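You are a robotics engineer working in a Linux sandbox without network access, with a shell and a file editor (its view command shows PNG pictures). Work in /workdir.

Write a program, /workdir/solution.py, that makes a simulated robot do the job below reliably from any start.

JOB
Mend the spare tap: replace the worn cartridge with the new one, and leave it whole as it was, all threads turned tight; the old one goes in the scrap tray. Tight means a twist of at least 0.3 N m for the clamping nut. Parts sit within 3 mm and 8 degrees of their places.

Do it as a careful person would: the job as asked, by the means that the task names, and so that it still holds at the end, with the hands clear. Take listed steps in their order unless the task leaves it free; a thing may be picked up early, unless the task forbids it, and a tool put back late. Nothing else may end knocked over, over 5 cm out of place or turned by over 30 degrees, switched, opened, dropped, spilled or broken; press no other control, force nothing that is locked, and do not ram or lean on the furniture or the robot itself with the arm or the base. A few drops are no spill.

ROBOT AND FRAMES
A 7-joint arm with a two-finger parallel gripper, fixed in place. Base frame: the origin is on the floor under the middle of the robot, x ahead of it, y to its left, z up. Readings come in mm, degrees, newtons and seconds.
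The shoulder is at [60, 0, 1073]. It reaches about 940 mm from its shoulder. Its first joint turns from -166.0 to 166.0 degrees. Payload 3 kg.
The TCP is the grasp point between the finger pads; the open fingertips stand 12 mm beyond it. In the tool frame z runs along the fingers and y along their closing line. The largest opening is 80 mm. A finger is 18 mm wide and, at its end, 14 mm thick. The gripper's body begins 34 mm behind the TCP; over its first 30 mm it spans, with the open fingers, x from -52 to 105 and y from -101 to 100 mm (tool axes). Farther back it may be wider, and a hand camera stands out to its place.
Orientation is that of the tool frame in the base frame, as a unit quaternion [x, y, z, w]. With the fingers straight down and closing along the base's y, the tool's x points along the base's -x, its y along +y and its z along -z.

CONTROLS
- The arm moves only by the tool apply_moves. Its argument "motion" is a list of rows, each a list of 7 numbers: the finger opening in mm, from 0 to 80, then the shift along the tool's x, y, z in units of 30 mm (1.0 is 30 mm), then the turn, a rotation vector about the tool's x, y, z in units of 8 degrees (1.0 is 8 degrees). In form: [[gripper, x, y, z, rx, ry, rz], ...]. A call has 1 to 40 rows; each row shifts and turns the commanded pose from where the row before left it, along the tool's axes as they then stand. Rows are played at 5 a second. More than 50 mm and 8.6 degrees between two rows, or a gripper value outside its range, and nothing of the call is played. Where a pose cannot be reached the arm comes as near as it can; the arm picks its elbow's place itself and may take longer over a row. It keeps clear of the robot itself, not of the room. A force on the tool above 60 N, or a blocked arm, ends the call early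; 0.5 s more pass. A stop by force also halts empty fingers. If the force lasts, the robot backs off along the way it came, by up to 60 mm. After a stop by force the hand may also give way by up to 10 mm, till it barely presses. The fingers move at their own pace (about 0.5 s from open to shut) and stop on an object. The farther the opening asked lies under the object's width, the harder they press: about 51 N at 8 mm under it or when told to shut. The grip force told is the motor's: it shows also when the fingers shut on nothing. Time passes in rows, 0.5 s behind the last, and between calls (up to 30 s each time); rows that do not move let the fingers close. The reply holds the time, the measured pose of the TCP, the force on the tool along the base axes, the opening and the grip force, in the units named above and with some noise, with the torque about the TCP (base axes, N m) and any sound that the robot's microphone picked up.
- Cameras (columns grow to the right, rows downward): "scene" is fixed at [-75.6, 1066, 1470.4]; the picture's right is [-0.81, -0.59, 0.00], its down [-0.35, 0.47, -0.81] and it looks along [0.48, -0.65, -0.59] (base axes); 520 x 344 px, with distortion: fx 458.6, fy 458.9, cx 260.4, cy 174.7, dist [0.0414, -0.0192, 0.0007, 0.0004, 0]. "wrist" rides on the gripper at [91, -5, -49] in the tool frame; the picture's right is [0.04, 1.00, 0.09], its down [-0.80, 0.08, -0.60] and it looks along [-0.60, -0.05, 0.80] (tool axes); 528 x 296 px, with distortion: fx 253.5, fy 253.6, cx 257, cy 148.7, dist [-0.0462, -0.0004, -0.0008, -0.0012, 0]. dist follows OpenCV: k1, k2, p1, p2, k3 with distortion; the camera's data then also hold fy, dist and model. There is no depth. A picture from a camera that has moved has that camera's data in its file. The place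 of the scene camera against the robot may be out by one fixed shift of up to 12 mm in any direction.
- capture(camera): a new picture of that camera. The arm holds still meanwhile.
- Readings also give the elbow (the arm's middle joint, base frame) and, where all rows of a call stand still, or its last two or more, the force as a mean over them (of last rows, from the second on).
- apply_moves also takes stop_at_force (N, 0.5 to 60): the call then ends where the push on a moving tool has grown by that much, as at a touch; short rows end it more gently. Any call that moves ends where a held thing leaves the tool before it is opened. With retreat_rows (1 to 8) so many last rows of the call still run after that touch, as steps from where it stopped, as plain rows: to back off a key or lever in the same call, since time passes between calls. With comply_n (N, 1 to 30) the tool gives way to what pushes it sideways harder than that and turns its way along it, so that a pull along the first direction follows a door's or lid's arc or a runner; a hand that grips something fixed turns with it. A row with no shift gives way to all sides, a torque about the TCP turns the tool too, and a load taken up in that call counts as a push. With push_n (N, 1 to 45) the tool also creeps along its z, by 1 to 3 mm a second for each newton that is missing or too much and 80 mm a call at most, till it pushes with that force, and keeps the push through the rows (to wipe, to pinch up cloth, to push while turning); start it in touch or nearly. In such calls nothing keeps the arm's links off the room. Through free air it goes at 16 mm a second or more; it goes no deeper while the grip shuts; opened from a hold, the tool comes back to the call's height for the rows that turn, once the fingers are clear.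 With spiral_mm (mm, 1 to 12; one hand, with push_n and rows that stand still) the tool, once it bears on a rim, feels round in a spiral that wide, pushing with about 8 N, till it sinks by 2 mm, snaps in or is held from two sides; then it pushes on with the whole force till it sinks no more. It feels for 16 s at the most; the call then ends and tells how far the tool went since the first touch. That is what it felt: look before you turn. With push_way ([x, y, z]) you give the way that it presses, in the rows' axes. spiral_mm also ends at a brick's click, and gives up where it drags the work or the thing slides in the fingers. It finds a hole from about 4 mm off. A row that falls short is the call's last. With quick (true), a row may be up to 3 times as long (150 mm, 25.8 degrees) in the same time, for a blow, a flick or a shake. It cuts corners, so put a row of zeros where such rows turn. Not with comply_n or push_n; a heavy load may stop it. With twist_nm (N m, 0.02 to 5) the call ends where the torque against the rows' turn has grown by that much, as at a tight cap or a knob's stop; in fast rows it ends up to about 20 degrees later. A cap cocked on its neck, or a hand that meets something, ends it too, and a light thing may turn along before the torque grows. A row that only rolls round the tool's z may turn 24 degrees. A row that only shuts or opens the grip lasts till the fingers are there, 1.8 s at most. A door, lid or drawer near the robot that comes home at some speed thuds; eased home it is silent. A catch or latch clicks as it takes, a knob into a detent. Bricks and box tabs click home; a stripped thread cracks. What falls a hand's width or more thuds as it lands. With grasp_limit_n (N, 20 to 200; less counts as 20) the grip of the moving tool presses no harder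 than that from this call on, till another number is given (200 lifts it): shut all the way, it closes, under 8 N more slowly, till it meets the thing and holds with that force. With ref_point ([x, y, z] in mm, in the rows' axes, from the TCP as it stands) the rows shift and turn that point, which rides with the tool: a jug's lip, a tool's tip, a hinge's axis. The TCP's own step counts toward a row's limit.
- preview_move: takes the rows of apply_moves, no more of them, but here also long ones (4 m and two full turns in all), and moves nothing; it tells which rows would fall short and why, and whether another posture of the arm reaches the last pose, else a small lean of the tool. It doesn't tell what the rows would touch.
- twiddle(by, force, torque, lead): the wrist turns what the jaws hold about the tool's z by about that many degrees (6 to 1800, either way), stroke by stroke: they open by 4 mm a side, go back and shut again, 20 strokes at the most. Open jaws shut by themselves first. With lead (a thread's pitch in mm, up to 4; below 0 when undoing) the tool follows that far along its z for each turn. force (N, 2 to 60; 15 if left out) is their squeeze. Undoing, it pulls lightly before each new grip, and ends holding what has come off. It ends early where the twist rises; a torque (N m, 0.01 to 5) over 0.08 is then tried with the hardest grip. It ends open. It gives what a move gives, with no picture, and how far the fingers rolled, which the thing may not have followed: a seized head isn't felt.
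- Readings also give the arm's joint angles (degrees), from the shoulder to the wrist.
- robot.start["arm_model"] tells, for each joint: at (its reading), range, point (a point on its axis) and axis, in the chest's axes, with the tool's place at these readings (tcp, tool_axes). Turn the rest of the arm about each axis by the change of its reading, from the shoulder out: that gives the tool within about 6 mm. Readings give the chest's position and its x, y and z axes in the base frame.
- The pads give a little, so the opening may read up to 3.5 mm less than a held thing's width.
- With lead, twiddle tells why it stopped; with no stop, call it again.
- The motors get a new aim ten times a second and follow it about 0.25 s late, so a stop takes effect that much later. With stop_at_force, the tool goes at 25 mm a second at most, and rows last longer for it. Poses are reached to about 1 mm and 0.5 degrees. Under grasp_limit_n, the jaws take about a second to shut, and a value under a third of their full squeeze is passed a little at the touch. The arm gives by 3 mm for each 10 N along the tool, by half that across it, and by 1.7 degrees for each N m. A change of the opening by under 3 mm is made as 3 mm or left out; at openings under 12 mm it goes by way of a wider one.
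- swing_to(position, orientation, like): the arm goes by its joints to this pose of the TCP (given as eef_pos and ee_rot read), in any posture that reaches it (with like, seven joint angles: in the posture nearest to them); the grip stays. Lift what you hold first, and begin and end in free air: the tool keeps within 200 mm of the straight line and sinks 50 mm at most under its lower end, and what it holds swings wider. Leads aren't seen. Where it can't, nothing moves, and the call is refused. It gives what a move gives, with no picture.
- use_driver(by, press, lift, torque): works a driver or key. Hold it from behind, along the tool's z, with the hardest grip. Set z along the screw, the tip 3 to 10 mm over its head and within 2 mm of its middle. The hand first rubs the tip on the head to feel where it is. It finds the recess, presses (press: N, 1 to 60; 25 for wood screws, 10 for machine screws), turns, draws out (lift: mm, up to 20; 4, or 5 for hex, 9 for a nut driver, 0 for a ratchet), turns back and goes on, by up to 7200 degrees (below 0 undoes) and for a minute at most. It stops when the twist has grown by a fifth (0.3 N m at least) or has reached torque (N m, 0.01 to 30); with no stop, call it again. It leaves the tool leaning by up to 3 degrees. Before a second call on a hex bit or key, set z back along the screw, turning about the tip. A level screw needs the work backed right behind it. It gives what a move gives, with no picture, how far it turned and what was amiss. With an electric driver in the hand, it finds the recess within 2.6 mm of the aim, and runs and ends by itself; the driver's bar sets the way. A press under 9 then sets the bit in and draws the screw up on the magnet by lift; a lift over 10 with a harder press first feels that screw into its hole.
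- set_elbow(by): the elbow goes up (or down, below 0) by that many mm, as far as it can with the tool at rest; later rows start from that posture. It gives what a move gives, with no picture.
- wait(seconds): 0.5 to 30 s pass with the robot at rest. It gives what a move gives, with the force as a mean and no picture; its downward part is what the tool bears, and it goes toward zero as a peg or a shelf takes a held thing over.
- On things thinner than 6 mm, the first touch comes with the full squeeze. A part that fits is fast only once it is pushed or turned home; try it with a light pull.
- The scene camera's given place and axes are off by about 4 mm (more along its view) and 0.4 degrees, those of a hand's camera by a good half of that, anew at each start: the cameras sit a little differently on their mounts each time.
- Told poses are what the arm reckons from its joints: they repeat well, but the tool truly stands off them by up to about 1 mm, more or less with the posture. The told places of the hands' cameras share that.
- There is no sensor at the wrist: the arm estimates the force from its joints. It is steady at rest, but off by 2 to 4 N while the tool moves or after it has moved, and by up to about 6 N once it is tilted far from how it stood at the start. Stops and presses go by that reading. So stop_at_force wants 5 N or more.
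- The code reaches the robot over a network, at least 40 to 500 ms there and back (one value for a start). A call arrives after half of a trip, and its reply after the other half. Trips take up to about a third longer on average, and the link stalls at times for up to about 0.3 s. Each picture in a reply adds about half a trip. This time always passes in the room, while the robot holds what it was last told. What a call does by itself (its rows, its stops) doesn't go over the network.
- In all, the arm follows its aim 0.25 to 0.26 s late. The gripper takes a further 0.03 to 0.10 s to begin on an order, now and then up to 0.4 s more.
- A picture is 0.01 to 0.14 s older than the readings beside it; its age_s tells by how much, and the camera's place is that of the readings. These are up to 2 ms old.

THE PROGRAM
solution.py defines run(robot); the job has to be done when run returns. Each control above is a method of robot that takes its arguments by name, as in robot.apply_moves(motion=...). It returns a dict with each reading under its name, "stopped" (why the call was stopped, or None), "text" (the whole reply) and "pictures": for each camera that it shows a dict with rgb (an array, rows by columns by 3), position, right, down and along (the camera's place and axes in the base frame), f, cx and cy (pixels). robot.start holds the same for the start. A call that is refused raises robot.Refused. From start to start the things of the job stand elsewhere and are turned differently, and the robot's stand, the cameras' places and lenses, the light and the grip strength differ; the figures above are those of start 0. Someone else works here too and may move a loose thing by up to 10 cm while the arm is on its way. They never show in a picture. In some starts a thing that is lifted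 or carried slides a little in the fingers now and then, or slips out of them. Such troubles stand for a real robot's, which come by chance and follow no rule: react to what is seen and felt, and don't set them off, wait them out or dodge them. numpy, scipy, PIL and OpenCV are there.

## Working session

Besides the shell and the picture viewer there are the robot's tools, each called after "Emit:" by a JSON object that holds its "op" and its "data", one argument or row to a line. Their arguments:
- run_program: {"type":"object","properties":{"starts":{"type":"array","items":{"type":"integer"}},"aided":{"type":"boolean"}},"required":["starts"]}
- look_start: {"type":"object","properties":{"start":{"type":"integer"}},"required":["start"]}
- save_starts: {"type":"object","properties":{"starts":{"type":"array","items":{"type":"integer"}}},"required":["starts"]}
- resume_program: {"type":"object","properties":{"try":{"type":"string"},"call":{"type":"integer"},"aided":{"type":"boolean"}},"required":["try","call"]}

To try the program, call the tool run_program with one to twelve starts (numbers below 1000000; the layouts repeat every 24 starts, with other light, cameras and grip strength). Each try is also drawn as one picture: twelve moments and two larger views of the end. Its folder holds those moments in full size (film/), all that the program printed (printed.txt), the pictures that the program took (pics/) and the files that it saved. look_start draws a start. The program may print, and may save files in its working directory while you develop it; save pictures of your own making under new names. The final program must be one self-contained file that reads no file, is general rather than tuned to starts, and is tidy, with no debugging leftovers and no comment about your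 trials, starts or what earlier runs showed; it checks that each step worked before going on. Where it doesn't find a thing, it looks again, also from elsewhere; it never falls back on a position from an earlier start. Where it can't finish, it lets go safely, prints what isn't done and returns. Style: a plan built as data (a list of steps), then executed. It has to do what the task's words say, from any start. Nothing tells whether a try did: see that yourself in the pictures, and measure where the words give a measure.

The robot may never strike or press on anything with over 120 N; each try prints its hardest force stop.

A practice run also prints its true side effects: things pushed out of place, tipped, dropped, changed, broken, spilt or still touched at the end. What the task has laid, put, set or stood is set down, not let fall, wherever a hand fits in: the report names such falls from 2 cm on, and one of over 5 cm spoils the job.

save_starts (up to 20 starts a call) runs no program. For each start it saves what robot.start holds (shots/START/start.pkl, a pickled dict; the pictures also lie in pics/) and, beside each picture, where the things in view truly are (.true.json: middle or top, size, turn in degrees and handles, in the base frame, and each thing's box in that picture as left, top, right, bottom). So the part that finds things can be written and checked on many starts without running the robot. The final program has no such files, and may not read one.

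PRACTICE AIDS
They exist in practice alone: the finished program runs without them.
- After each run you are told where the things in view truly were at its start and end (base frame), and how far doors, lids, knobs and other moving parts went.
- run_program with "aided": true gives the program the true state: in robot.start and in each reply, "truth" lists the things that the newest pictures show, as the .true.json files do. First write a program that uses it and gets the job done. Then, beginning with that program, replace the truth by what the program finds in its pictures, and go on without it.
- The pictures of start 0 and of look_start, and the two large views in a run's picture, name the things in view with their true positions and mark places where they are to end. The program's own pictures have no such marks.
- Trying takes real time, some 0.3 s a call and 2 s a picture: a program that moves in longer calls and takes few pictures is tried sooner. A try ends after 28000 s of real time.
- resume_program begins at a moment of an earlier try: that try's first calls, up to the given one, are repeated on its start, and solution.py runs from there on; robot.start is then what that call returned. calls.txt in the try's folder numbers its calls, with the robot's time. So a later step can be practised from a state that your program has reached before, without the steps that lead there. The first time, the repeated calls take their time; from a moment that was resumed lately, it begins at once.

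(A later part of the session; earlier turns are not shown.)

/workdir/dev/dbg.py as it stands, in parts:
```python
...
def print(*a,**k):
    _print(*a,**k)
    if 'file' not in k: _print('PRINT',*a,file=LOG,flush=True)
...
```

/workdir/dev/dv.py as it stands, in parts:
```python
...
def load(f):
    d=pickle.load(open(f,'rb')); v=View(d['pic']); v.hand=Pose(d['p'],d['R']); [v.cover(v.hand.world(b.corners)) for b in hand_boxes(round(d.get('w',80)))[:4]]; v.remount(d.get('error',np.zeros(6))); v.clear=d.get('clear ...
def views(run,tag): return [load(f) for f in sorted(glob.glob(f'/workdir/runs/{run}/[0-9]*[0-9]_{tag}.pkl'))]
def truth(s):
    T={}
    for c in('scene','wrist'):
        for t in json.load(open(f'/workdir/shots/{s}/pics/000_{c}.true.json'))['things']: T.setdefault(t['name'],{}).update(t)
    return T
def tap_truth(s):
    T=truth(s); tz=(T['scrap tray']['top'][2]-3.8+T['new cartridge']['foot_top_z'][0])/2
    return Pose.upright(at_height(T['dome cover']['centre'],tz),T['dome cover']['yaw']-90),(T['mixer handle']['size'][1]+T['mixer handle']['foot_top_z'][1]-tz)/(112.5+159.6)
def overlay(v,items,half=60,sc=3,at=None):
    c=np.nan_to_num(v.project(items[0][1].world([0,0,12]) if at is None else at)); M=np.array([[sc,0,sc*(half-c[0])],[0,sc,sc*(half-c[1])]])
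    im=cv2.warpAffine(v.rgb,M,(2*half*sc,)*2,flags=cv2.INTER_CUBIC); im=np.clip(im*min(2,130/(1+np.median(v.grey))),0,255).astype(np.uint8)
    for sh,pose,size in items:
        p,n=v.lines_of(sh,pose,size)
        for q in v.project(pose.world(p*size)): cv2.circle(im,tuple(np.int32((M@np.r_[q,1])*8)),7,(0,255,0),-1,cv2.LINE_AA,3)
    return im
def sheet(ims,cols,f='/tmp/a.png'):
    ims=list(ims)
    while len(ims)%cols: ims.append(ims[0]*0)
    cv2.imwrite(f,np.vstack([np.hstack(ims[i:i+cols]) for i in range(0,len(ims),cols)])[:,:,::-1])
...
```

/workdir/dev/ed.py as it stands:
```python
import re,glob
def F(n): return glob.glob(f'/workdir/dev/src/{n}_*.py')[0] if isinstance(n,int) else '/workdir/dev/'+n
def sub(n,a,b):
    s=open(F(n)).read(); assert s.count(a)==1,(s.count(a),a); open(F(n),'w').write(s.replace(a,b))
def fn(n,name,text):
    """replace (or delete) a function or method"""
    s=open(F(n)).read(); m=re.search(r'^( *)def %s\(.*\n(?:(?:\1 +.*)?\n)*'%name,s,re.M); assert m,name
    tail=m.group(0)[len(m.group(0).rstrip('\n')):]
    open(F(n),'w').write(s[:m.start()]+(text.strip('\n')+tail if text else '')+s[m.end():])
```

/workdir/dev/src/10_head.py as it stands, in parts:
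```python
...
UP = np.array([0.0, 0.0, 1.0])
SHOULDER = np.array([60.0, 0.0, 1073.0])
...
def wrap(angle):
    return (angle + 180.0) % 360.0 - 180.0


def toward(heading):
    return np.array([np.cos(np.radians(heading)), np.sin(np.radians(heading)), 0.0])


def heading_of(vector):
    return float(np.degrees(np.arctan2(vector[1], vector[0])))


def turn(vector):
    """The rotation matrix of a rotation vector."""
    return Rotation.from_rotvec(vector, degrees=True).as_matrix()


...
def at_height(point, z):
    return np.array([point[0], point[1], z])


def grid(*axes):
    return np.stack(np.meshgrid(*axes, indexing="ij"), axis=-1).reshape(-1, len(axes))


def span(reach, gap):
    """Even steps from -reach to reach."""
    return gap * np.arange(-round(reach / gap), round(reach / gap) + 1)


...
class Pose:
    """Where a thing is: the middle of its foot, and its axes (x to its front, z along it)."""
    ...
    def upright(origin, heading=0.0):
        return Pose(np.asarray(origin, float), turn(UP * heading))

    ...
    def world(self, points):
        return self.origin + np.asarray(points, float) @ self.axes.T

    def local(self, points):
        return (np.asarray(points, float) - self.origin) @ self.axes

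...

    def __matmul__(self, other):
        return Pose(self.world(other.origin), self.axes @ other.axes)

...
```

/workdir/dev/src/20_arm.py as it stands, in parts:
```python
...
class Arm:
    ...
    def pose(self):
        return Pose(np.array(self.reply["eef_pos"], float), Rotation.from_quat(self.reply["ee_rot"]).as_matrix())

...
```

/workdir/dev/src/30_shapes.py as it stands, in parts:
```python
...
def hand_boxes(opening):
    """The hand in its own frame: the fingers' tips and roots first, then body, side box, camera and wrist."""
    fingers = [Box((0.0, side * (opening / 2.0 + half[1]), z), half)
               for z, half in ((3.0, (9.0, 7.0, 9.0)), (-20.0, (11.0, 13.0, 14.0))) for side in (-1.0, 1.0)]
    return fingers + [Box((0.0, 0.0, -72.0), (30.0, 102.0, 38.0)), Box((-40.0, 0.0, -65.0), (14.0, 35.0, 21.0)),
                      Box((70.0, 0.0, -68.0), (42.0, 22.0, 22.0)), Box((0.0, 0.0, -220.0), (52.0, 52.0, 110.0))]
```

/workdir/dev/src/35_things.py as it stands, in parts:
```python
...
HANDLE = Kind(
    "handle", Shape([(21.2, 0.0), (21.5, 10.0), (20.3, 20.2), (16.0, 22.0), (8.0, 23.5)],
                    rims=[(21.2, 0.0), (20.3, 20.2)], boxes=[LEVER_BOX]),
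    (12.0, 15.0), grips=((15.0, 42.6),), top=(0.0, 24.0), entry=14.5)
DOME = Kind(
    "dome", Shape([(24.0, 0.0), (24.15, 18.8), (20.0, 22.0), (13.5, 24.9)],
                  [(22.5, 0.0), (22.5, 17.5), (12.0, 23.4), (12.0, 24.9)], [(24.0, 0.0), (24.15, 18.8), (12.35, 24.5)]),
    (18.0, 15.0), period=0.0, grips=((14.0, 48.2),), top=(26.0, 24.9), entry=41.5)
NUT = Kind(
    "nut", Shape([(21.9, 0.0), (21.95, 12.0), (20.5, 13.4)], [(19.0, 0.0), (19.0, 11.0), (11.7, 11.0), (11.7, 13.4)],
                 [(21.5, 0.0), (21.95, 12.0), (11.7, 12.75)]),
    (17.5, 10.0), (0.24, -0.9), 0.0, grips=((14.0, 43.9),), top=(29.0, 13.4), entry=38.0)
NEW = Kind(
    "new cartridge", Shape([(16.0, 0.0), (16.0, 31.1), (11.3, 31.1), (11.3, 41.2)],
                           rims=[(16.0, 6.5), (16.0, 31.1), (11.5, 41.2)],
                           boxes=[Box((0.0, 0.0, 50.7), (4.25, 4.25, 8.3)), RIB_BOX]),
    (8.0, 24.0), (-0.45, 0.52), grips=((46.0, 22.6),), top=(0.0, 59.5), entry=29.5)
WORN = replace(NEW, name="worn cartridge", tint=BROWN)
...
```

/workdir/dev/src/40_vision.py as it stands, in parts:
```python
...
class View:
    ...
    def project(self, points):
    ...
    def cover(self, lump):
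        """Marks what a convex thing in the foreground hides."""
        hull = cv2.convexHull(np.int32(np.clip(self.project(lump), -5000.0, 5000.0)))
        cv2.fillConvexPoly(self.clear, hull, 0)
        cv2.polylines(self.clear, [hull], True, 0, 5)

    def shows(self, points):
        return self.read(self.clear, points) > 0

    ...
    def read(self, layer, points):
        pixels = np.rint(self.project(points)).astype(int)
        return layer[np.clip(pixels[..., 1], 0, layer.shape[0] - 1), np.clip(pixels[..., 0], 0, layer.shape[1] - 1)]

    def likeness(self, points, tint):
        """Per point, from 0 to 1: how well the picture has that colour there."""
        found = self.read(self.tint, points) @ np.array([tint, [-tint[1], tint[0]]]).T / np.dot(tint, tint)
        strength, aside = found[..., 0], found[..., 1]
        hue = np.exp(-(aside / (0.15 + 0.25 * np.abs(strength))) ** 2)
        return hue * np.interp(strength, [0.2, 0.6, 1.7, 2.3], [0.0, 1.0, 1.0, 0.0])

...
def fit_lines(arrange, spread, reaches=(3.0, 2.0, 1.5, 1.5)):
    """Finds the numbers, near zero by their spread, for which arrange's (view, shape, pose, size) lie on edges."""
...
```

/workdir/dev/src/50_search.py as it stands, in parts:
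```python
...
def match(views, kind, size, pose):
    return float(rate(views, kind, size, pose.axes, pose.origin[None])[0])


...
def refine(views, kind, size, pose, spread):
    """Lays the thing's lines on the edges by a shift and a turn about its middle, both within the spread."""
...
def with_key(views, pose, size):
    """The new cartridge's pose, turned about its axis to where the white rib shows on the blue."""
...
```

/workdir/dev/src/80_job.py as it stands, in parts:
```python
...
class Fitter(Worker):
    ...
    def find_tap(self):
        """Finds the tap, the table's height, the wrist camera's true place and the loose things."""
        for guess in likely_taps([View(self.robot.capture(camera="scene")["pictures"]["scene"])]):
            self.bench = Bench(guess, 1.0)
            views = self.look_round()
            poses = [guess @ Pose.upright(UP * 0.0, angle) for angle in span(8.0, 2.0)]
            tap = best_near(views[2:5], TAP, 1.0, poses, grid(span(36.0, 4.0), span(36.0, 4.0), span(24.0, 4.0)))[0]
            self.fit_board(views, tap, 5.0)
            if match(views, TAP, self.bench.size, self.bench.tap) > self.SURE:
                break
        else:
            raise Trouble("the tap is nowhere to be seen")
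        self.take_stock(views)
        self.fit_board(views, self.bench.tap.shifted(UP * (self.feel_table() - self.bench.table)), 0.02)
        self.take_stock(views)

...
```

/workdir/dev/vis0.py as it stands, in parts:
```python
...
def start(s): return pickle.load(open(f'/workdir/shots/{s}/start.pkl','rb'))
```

```bash
cd /workdir/dev; grep -h "HELD" ../runs/*/log.txt | cut -c1-100 | sort | uniq | head -50; cat > /tmp/k.py <<'E'
from dv import *
V=views('018_start10','locate')[3:6]
o,R=V[0].d['places']['new cartridge']; size=V[0].d['tap'][2]
p=Pose(o,R); k=with_key(V,p,size); print(p.heading,k.heading)
sheet([overlay(v,[],half=50,sc=3,at=p.world([0,0,25])) for v in V],3)
E
PYTHONPATH=. python /tmp/k.py
```

```text
  HELD dome TRUE-est [-0.1  0.3 -0.4] yaw -0.2 tilt 0
  HELD dome TRUE-est [-0.3  0.   0. ] yaw -0.2 tilt 0
  HELD dome TRUE-est [-0.3 -0.5 -1.2] yaw -0.0 tilt 0
  HELD dome TRUE-est [-0.4 -0.1 -0.4] yaw 0.3 tilt 1
  HELD dome TRUE-est [-0.4 -0.2 -0.4] yaw -0.1 tilt 1
  HELD dome TRUE-est [-0.6 -0.1 -0.4] yaw 0.6 tilt 0
  HELD handle TRUE-est [ 0.1  0.2 -1.4] yaw 0.1 tilt 0
  HELD handle TRUE-est [ 0.2 -0.4 -0.5] yaw -0.3 tilt 0
  HELD handle TRUE-est [ 0.2 -0.8 -1.3] yaw 0.1 tilt 0
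  HELD handle TRUE-est [ 0.6 -1.  -0. ] yaw -0.4 tilt 1
  HELD handle TRUE-est [-0.2 -0.7 -0.6] yaw -0.4 tilt 0
  HELD handle TRUE-est [-0.8  0.9 -0. ] yaw 0.4 tilt 0
  HELD new cartridge TRUE-est [ 0.  -0.4 -0.8] yaw -143.5 tilt 1
  HELD new cartridge TRUE-est [ 0.6 -0.  -0.1] yaw 112.1 tilt 1
  HELD nut TRUE-est [-0.   0.6  0. ] yaw -92.4 tilt 0
  HELD nut TRUE-est [-0.  -0.5 -0.7] yaw -95.1 tilt 0
  HELD nut TRUE-est [-0.2 -0.2 -0.5] yaw 25.3 tilt 0
  HELD nut TRUE-est [-0.3 -0.2  0.1] yaw 26.3 tilt 0
  HELD nut TRUE-est [-0.8 -0.8 -0.8] yaw -93.6 tilt 0
  HELD nut TRUE-est [0.1 0.4 0.5] yaw 27.6 tilt 0
  HELD worn cartridge TRUE-est [ 0.3 -0.3 -0.5] yaw -0.2 tilt 3
  HELD worn cartridge TRUE-est [-0.  0. -1.] yaw 0.7 tilt 0
  HELD worn cartridge TRUE-est [-0.9 -0.6 -0.8] yaw -0.2 tilt 3
  HELD worn cartridge TRUE-est [-1.3 -0.2 -0.7] yaw 0.9 tilt 6
HELD clamping nut grasp [ 0.8 -0.1  7.6] yaw -17 tilt 0
HELD clamping nut grasp [-0.2  0.2  7.5] yaw 106 tilt 0
HELD clamping nut grasp [-0.2  0.2  7.8] yaw 180 tilt 0
HELD clamping nut grasp [-0.3  1.   8.1] yaw 22 tilt 0
HELD clamping nut off [-0.5  0.1  9.2] yaw -17 tilt 0
HELD clamping nut off [-1.   0.4  7.4] yaw 180 tilt 0
HELD clamping nut off [0.4 0.  5.8] yaw 105 tilt 1
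HELD clamping nut off [0.5 0.4 6.9] yaw 22 tilt 1
HELD clamping nut over [ 0.4 -0.1  7. ] yaw 106 tilt 0
HELD clamping nut over [ 1.6 -0.5  5.3] yaw -16 tilt 16
HELD clamping nut over [-0.2  0.6  8.1] yaw 22 tilt 0
HELD clamping nut over [-0.4 -0.1  7.5] yaw 180 tilt 0
HELD clamping nut park [ 0.  -0.6 14.9] yaw -180 tilt 0
HELD clamping nut park [-0.2 -0.   8. ] yaw -17 tilt 0
HELD clamping nut park [-0.6  0.   6.6] yaw 22 tilt 1
HELD clamping nut park [0.4 0.5 5.8] yaw 105 tilt 1
HELD dome cover grasp [-0.7 -0.2  1.1] yaw 0 tilt 0
HELD dome cover grasp [0.1 0.5 1.4] yaw 1 tilt 0
HELD dome cover grasp [0.2 0.3 0.8] yaw 0 tilt 0
HELD dome cover off [ 0.6  0.6 50.4] yaw -0 tilt 0
HELD dome cover off [-0.1 -0.6  2.9] yaw -0 tilt 0
HELD dome cover off [-0.2  0.   1. ] yaw -1 tilt 0
HELD dome cover off [-0.5  0.   2. ] yaw -0 tilt 0
HELD dome cover off [-0.6  0.1  1.7] yaw 1 tilt 0
HELD dome cover off [-0.7  0.2  2.1] yaw 0 tilt 1
HELD dome cover off [-0.9  0.4  6.6] yaw -0 tilt 0Traceback (most recent call last):
  File "/tmp/k.py", line 1, in <module>
    from dv import *
  File "/workdir/dev/dv.py", line 2, in <module>
    for _f in sorted(glob.glob('/workdir/dev/src/*.py')): exec(compile(open(_f).read(),_f,'exec'))
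                                                          ~~~~^^^^^^^^^^^^^^^^^^^^^^^^^^^^^^^^^^^^
  File "/workdir/dev/src/10_head.py", line 9, in <module>
    import cv2
ModuleNotFoundError: No module named 'cv2'
```

View /tmp/a.png

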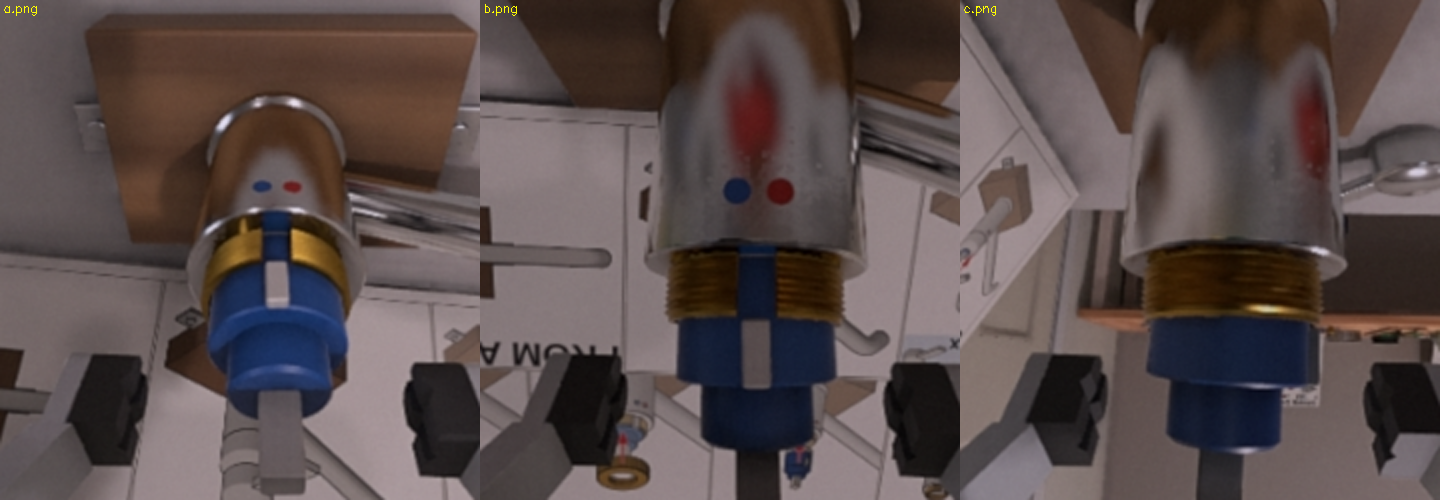

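```bash
cd /workdir/dev; cp /tmp/k.py k.py; python k.py; grep -l "yaw -143.5" ../runs/*/log.txt; grep -H "^HELD" ../runs/*/log.txt | grep -v "tilt [012]$" | cut -c1-120
```

```text
-41.994622090530044 -159.9946220902724
../runs/018_start5/log.txt
../runs/012_start5/log.txt:HELD clamping nut over [ 1.6 -0.5  5.3] yaw -16 tilt 16
```

View /tmp/a.png

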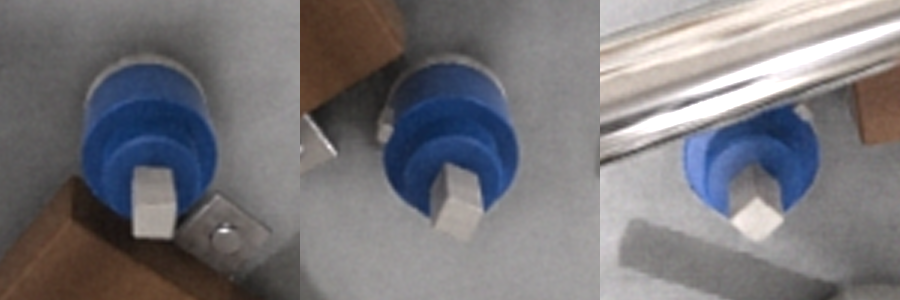

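```bash
cd /workdir/dev; cat > k.py <<'E'
from dv import *
import os
def contrast(views,turned,size):
    best=[]
    for view in views:
        eye=turned.local(view.camera.origin)
        if abs(heading_of(eye))<60:
            P=[turned.world(size*grid([17.5-abs(a)/3.0],a+span(1.0,1.0),22.0+span(3.0,1.0))) for a in(0,-6,6)]
            w=[np.mean(view.read(view.tint,p)@[1,-1]) for p in P]
            if view.shows(np.vstack(P)).all(): best.append(w[0]-max(w[1:]))
    return max(best,default=0)
for r in sorted(os.listdir('../runs')):
    if r<'013': continue
    V=views(r,'locate')
    for i in range(0,len(V)-2,3):
        W=V[i:i+3]; t=next((v.truth['new cartridge'] for v in W if 'new cartridge' in v.truth),None)
        if not t: continue
        size=W[0].d['tap'][2]; p=Pose.upright(at_height(np.array(t['centre'])-1.1*toward(t['yaw']-90),W[0].d['tap'][0][2]),t['yaw']-90)
        if np.linalg.norm(W[1].project(p.world([0,0,24]))-[257,118])>25: continue
        p=refine(W,NEW,size,p,[3,3,.3,.01,.01,5])
        A=np.arange(-180,180,2); c=np.array([contrast(W,p@Pose.upright(UP*0,a),size) for a in A]); m=np.array([match(W,NEW,size,p@Pose.upright(UP*0,a)) for a in A])
        print(r,i,'views',[round(heading_of(p.local(v.camera.origin))) for v in W],'true',c[abs(A)<5].round(2),'false %.2f'%c[abs(A)>15].max(),'edge true %.2f quarter %.2f other %.2f'%(m[abs(A)<5].max(),m[(abs(A)>15)&(abs((A+45)%90-45)<5)].max(),m[abs((A+45)%90-45)>12].max()))
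E
python k.py
```

```text
018_start10 3 views [-171, -61, 49] true [ 0.06  0.13 -0.01 -0.01 -0.01] false 0.13 edge true 0.57 quarter 0.57 other 0.54
018_start10 6 views [76, -35, -145] true [0.15 0.23 0.32 0.32 0.34] false 0.18 edge true 0.66 quarter 0.66 other 0.62
018_start5 3 views [-1, 103, -151] true [0.34 0.3  0.3  0.28 0.29] false 0.29 edge true 0.69 quarter 0.68 other 0.63
018_start5 6 views [-138, 112, 1] true [0.62 0.65 0.67 0.69 0.6 ] false 0.15 edge true 0.68 quarter 0.68 other 0.64
```

```bash
cd /workdir/dev; cat > k2.py <<'E'
from dv import *
ims=[]
for r,i in (('018_start5',3),('018_start5',6),('018_start10',6)):
    V=views(r,'locate')[i:i+3]
    p=Pose(*V[0].d['places']['new cartridge'])
    ims+=[overlay(v,[],half=40,sc=3,at=p.world([0,0,25])) for v in V]
    v=min(views(r,'still_there'),key=lambda v:abs(int(v.name.split('/')[-1][:3])-2-int(V[2].name.split('/')[-1][:3])))
    ims.append(overlay(v,[],half=40,sc=3,at=p.world([0,0,25])))
sheet(ims,4)
E
python k2.py
```

```text
(no output)
```

View /tmp/a.png

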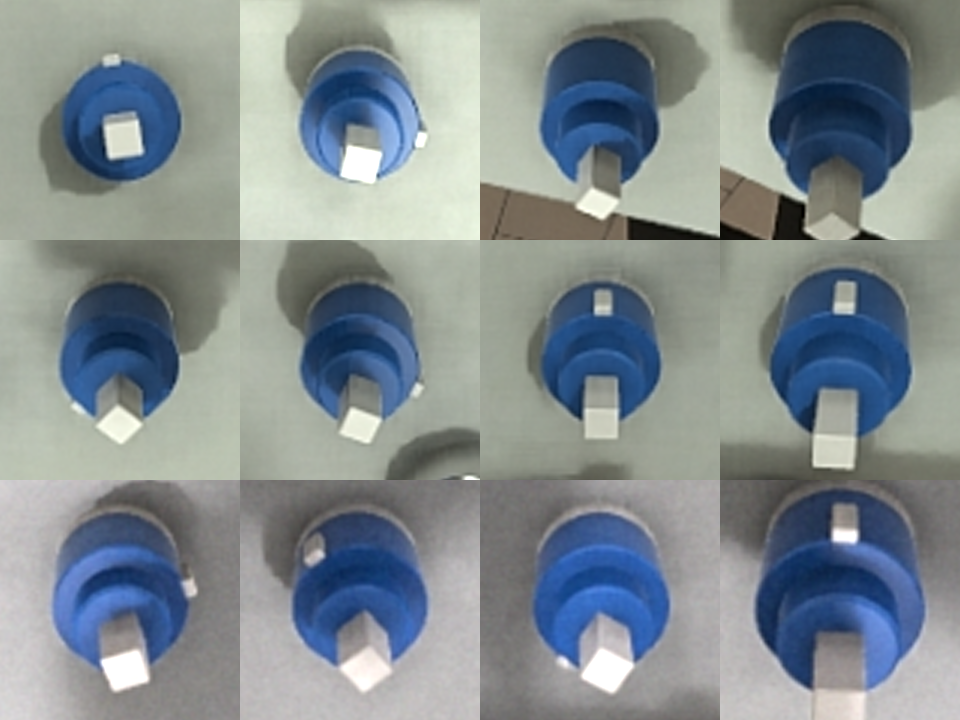

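```bash
cd /workdir/dev; cat > k3.py <<'E'
from dv import *
ims=[]
def settle(v,kind,size,hand,grip,reaches=(6,4,3,2,1.5)):
    def arrange(n): return [(v,kind.shape,hand@Pose(n[:3],turn(n[3:]))@grip,size)]
    n=fit_lines(arrange,[3,1,3,1,10,.01],reaches)
    return n,match([v],kind,size,arrange(n)[0][2])
for r in ('018_start5','018_start10','018_start2'):
    for v in views(r,'looks_bare')+views(r,'still_there'):
        if not v.d['held']: continue
        name,o,R=v.d['held']; kind={k.name:k for k in(HANDLE,DOME,NUT,NEW,WORN)}[name]; size=v.d['tap'][2]
        v.clear=np.pad(np.ones(np.array(v.rgb.shape[:2]) - 8, np.uint8), 4); [v.cover(v.hand.world(b.corners)) for b in hand_boxes(round(v.d['w']))[:4]]
        g=Pose(o,R); p=v.hand@g
        if r!='018_start2': ims.append(overlay(v,[(kind.shape,p,size)],half=110,sc=1,at=v.hand.world([0,0,12])))
        print(r[4:],name[:6],'%.2f'%match([v],kind,size,p),*['%s %.2f'%(n.round(1),m) for n,m in [settle(v,kind,size,v.hand,Pose(np.array(d[:3],float),turn(d[3:]))@g) for d in([0]*6,[0,0,3,0,0,0],[0,0,0,0,10,0])]])
sheet(ims,5)
E
python k3.py
```

```text
start5 handle 0.58 [ 0.1 -0.1 -0.1  0.1  2.1  0. ] 0.61 [-1.3 -0.3 -1.   0.1 -5.5  0. ] 0.52 [ 0.2 -0.1 -0.2  0.1 -7.9 -0. ] 0.61
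start5 dome 0.49 [ 1.9 -0.4 -0.6  0.2  0.2  0. ] 0.59 [ 1.8 -0.4 -3.5  0.1  0.1  0. ] 0.60 [ 0.3 -0.2 -1.2  0.   0.1 -0. ] 0.08
start5 nut 0.50 [ 2.  -0.5 -1.4  0.1 -0.5  0. ] 0.61 [-1.6 -0.2 -0.1 -0.   6.1  0. ] 0.51 [ 1.2  0.1  0.8 -0.  -0.4  0. ] 0.40
start5 new ca 0.46 [ 3.6 -0.4 -3.2 -0.3 -3.3  0. ] 0.47 [ 2.1 -0.4 -4.7 -0.2 -2.1  0. ] 0.48 [  3.3  -0.4  -3.   -0.3 -12.9   0. ] 0.49
start5 worn c 0.41 [ 0.7 -0.2 -0.8  0.6  5.5 -0. ] 0.63 [ 0.3 -0.2 -3.7  0.6  5.5 -0. ] 0.63 [ 0.7 -0.2 -0.8  0.6 -4.5 -0. ] 0.63
start10 handle 0.26 [-0.6  0.2 -0.6  0.3 -2.1  0. ] 0.42 [-2.2 -0.7 -1.4  0.1 -8.   0. ] 0.46 [-0.3  0.4 -0.1 -0.2 -2.9  0. ] 0.33
start10 dome 0.24 [ 1.1 -0.2  0.7  0.1  4.7 -0. ] 0.45 [-0.   0.5 -1.8 -0.2 -1.7 -0. ] 0.42 [ 0.1  0.1  0.9  0.1 -0.7 -0. ] 0.11
start10 nut 0.35 [ 1.7 -0.2 -1.6  0.  -1.1  0. ] 0.46 [-1.1  0.2 -1.6 -0.1  9.   0. ] 0.42 [ 0.7 -0.1  0.5 -0.  -0.4  0. ] 0.38
start10 new ca 0.46 [ 1.8 -0.3 -1.   0.5 -0.1  0. ] 0.53 [ 1.5 -0.3 -3.8  0.4  0.   0. ] 0.54 [  1.7  -0.2  -1.    0.5 -10.    0. ] 0.53
start10 worn c 0.57 [ 2.  -0.3 -1.4  0.  -1.1  0. ] 0.58 [-1.  -0.2 -0.9  0.3  8.6  0. ] 0.40 [-0.5 -0.2  0.7  0.1  0.9 -0. ] 0.42
start2 handle 0.44 [-1.  -0.2  0.3  0.1 -0.5 -0. ] 0.44 [-1.6 -0.1 -2.1  0.1 -3.3  0. ] 0.42 [-0.7 -0.3  0.1  0.1 -9.3 -0. ] 0.48
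start2 dome 0.39 [ 1.2  0.1 -1.4 -0.1 -0.1 -0. ] 0.52 [-0.8  0.  -2.1  0.1  1.6 -0. ] 0.45 [ 1.3  0.1 -1.5 -0.1 -8.   0. ] 0.50
start2 nut 0.30 [ 0.7  0.  -1.5  0.  -0.9  0. ] 0.43 [ 0.2  0.3  1.  -0.1 -6.3 -0. ] 0.22 [ 0.2  0.3  0.7 -0.1 -0.6  0. ] 0.50
start2 worn c 0.47 [ 0.8 -0.2 -0.8  0.1  2.  -0. ] 0.56 [ 0.1 -0.2 -3.4  0.2  2.3 -0. ] 0.56 [ 1.6 -0.2  0.1  0.3  0.9 -0. ] 0.42
```

View /tmp/a.png

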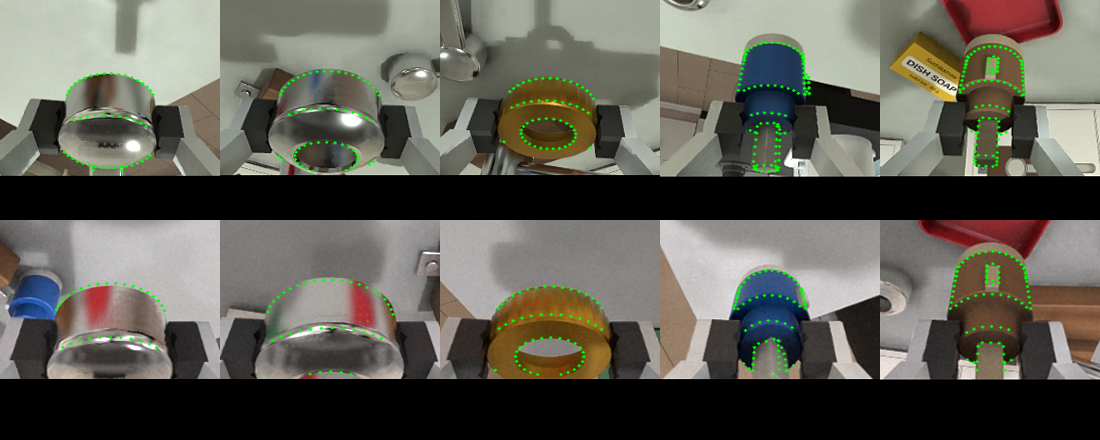

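```bash
cd /workdir/dev; python - <<'E'
from ed import *
fn(50,'with_key','''
def key_shows(views, pose, size):
    """From 0 to 1: how clearly the best view shows the white rib on the blue, at the new cartridge's front."""
    marks = [0.0]
    strips = np.array([pose.world(size * grid([17.5 - abs(aside) / 2.3], aside + span(1.0, 1.0), 22.5 + span(2.0, 1.0)))
                       for aside in (0.0, -6.5, 6.5)])
    for view in views:
        if abs(heading_of(pose.local(view.camera.origin))) < 55.0 and view.shows(strips).all():
            rib, left, right = view.likeness(strips, NEW.tint).mean(axis=1)
            marks.append(min(left, right) - rib)
    return max(marks)


def with_key(views, pose, size):
    """The new cartridge's pose, turned about its axis to where its rib shows."""
    turned = [pose @ Pose.upright(UP * 0.0, angle) for angle in range(0, 360, 2)]
    return turned[gaussian_filter([key_shows(views, each, size) for each in turned], 2.0, mode="wrap").argmax()]
''')
E
cat > k.py <<'E'
from dv import *
import os
for r in sorted(os.listdir('../runs')):
    if r<sys.argv[1]: continue
    for v in views(r,'locate')+views(r,'still_there'):
        t=v.truth.get('new cartridge')
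        if not t or t['tilt']>5: continue
        size=v.d['tap'][2]; p=Pose.upright(at_height(np.array(t['centre'])-1.1*toward(t['yaw']-90),v.d['tap'][0][2]),t['yaw']-90)
        if np.linalg.norm(v.project(p.world([0,0,24]))-[257,128])>40: continue
        W=[v]; p=refine(W,NEW,size,p,[3,3,.3,.01,.01,.01])
        A=np.arange(-180,180,2); c=np.array([key_shows(W,p@Pose.upright(UP*0,a),size) for a in A]); e=p.local(v.camera.origin)
        print(r,v.name[-20:-4].split('/')[-1],'az %4.0f el %.0f'%(heading_of(e),np.degrees(np.arctan2(e[2]-22,np.hypot(*e[:2])))),'true %.2f'%c[abs(A)<9].max(),'false %.2f'%c[abs(A)>15].max(),'err %.0f'%wrap(with_key(W,p,size).heading-p.heading))
E
python k.py 013
```

```text
014_start2 111_locate az   34 el 60 true 0.60 false 0.38 err -8
014_start2 113_locate az  143 el 60 true 0.00 false 0.14 err 90
014_start2 115_locate az -106 el 60 true 0.00 false 0.17 err -52
014_start2 117_still_there az   20 el 57 true 0.72 false 0.33 err -2
018_start10 154_locate az -171 el 64 true 0.00 false 0.74 err 138
018_start10 156_locate az  -60 el 65 true 0.11 false 0.19 err -112
018_start10 158_locate az   49 el 65 true 0.00 false 0.00 err 0
018_start10 171_locate az   76 el 65 true 0.00 false 0.43 err 126
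018_start10 173_locate az  -34 el 65 true 0.61 false 0.39 err 8
018_start10 175_locate az -144 el 64 true 0.00 false 0.62 err -92
018_start10 160_still_there az   49 el 76 true 0.43 false 0.66 err 96
018_start10 177_still_there az    2 el 59 true 0.98 false 0.36 err 0
018_start2 138_locate az   34 el 60 true 0.59 false 0.28 err -8
018_start2 140_locate az  144 el 60 true 0.00 false 0.24 err 92
018_start2 142_locate az -107 el 59 true 0.00 false 0.20 err -54
018_start2 144_still_there az   30 el 57 true 0.65 false 0.22 err -6
018_start5 153_locate az    0 el 83 true 0.78 false 0.83 err 46
018_start5 155_locate az  105 el 73 true 0.00 false 0.63 err 152
018_start5 157_locate az -150 el 53 true 0.00 false 0.00 err 0
018_start5 170_locate az -138 el 63 true 0.00 false 0.44 err -86
018_start5 172_locate az  112 el 63 true 0.00 false 0.30 err 164
018_start5 174_locate az    2 el 63 true 0.97 false 0.59 err 0
018_start5 159_still_there az -137 el 49 true 0.00 false 0.02 err -132
018_start5 176_still_there az   -2 el 58 true 0.99 false 0.33 err 0
```

```bash
cd /workdir/dev; python - <<'E'
from ed import *
fn(50,'key_shows','''
def key_shows(views, pose, size):
    """From 0 to 1: how clearly the best view shows the white rib on the blue, at the new cartridge's front."""
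    marks = [0.0]
    root = size * grid([15.8], span(1.0, 1.0), 23.0 + span(2.0, 1.0))
    strips = np.array([pose.spun(angle).world(root) for angle in (0.0, -24.0, 24.0)])
    for view in views:
        if abs(heading_of(pose.local(view.camera.origin))) < 55.0 and view.shows(strips).all():
            rib, left, right = view.likeness(strips, NEW.tint).mean(axis=1)
            marks.append(min(left, right) - rib)
    return max(marks)
''')
sub(50,"pose @ Pose.upright(UP * 0.0, angle) for","pose.spun(angle) for")
sub(80,"guess @ Pose.upright(UP * 0.0, angle) for","guess.spun(angle) for")
sub(10,'''    def __matmul__''','''    def spun(self, angle):
        return Pose(self.origin, self.axes @ turn(UP * angle))

    def __matmul__''')
E
python k.py 013
```

```text
014_start2 111_locate az   34 el 60 true 0.77 false 0.35 err -8
014_start2 113_locate az  143 el 60 true 0.00 false 0.00 err 0
014_start2 115_locate az -106 el 60 true 0.00 false 0.00 err 0
014_start2 117_still_there az   20 el 57 true 0.82 false 0.14 err -4
018_start10 154_locate az -171 el 64 true 0.00 false 0.09 err 138
018_start10 156_locate az  -60 el 65 true 0.00 false 0.00 err 0
018_start10 158_locate az   49 el 65 true 0.00 false 0.00 err 0
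018_start10 171_locate az   76 el 65 true 0.00 false 0.10 err 130
018_start10 173_locate az  -34 el 65 true 0.71 false 0.26 err 8
018_start10 175_locate az -144 el 64 true 0.00 false 0.04 err -92
018_start10 160_still_there az   49 el 76 true 0.51 false 0.08 err -2
018_start10 177_still_there az    2 el 59 true 0.98 false 0.01 err 0
018_start2 138_locate az   34 el 60 true 0.76 false 0.38 err -8
018_start2 140_locate az  144 el 60 true 0.00 false 0.00 err 0
018_start2 142_locate az -107 el 59 true 0.00 false 0.01 err -104
018_start2 144_still_there az   30 el 57 true 0.79 false 0.30 err -6
018_start5 153_locate az    0 el 83 true 0.79 false 0.13 err 2
018_start5 155_locate az  105 el 73 true 0.00 false 0.00 err 0
018_start5 157_locate az -150 el 53 true 0.00 false 0.00 err -156
018_start5 170_locate az -138 el 63 true 0.00 false 0.03 err -86
018_start5 172_locate az  112 el 63 true 0.00 false 0.00 err 0
018_start5 174_locate az    2 el 63 true 0.98 false 0.08 err 0
018_start5 159_still_there az -137 el 49 true 0.00 false 0.02 err -134
018_start5 176_still_there az   -2 el 58 true 0.99 false 0.00 err 0
```

```bash
cd /workdir/dev; cat > k4.py <<'E'
from dv import *
from scipy.spatial import ConvexHull
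print([ (round(heading_of(tap_truth(s)[0].origin-SHOULDER)),round(np.hypot(*(tap_truth(s)[0].origin-SHOULDER)[:2]))) for s in range(24)])
print([pickle.load(open(f'/workdir/shots/{s}/start.pkl','rb'))['eef_pos'] for s in range(0,24,2)])
P=HANDLE.shape.skin; H=ConvexHull(P)
for cog in ([8,0,14],[14,0,16],[19,0,17]):
    out=[]
    for tri,eq in zip(H.simplices,H.equations):
        d=-(eq[:3]@cog+eq[3]); q=cog+d*eq[:3]
        w=np.linalg.lstsq(np.vstack([P[tri].T,np.ones(3)]),np.r_[q,1],rcond=None)[0]
        if (w>-1e-6).all(): out.append(((-eq[:3]).round(2).tolist(),round(d,1)))
    print(cog,out)
E
python k4.py
```

```text
[(54, 694), (59, 732), (62, 736), (77, 685), (48, 659), (40, 577), (46, 620), (54, 705), (75, 673), (79, 655), (12, 572), (-4, 676), (50, 717), (50, 677), (90, 662), (40, 702), (40, 700), (29, 562), (53, 661), (48, 766), (76, 642), (51, 708), (88, 694), (74, 665)]
[[-22.3, 401.9, 1076.3], [-28.7, 394.7, 1191.4], [354.7, 139.3, 1128.0], [350.4, 420.4, 1118.4], [243.7, 366.9, 1168.5], [424.6, -248.7, 1097.4], [506.8, 145.3, 1158.3], [153.1, 373.1, 1127.3], [454.8, 235.4, 1158.8], [381.2, 133.6, 1086.7], [251.1, 500.3, 1151.7], [370.6, 288.0, 1192.4]]
[8, 0, 14] [([-0.13, -0.99, -0.11], np.float64(19.8)), ([0.11, 0.0, -0.99], np.float64(11.2)), ([-0.13, 0.99, -0.11], np.float64(19.8)), ([0.99, 0.07, -0.12], np.float64(28.8)), ([0.99, -0.07, -0.12], np.float64(28.8)), ([0.99, -0.0, -0.16], np.float64(28.7)), ([-0.98, -0.0, -0.22], np.float64(84.1)), ([-0.0, -0.0, 1.0], np.float64(14.0))]
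[14, 0, 16] [([-0.13, -0.98, -0.12], np.float64(18.8)), ([-0.13, -0.99, -0.11], np.float64(18.8)), ([0.11, 0.0, -0.99], np.float64(9.8)), ([-0.13, 0.98, -0.12], np.float64(18.8)), ([-0.13, 0.99, -0.11], np.float64(18.8)), ([-0.98, -0.0, -0.22], np.float64(77.8)), ([-0.0, -0.0, 1.0], np.float64(16.0))]
[19, 0, 17] [([-0.39, 0.06, 0.92], np.float64(16.5)), ([-0.13, -0.98, -0.12], np.float64(18.0)), ([-0.13, -0.99, -0.11], np.float64(18.0)), ([0.11, 0.0, -0.99], np.float64(9.4)), ([-0.13, 0.98, -0.12], np.float64(18.0)), ([-0.13, 0.99, -0.11], np.float64(18.0)), ([-0.39, -0.06, 0.92], np.float64(16.5)), ([-0.98, -0.0, -0.22], np.float64(72.7)), ([-0.4, -0.0, 0.92], np.float64(16.5)), ([-0.0, -0.0, 1.0], np.float64(17.0))]
```

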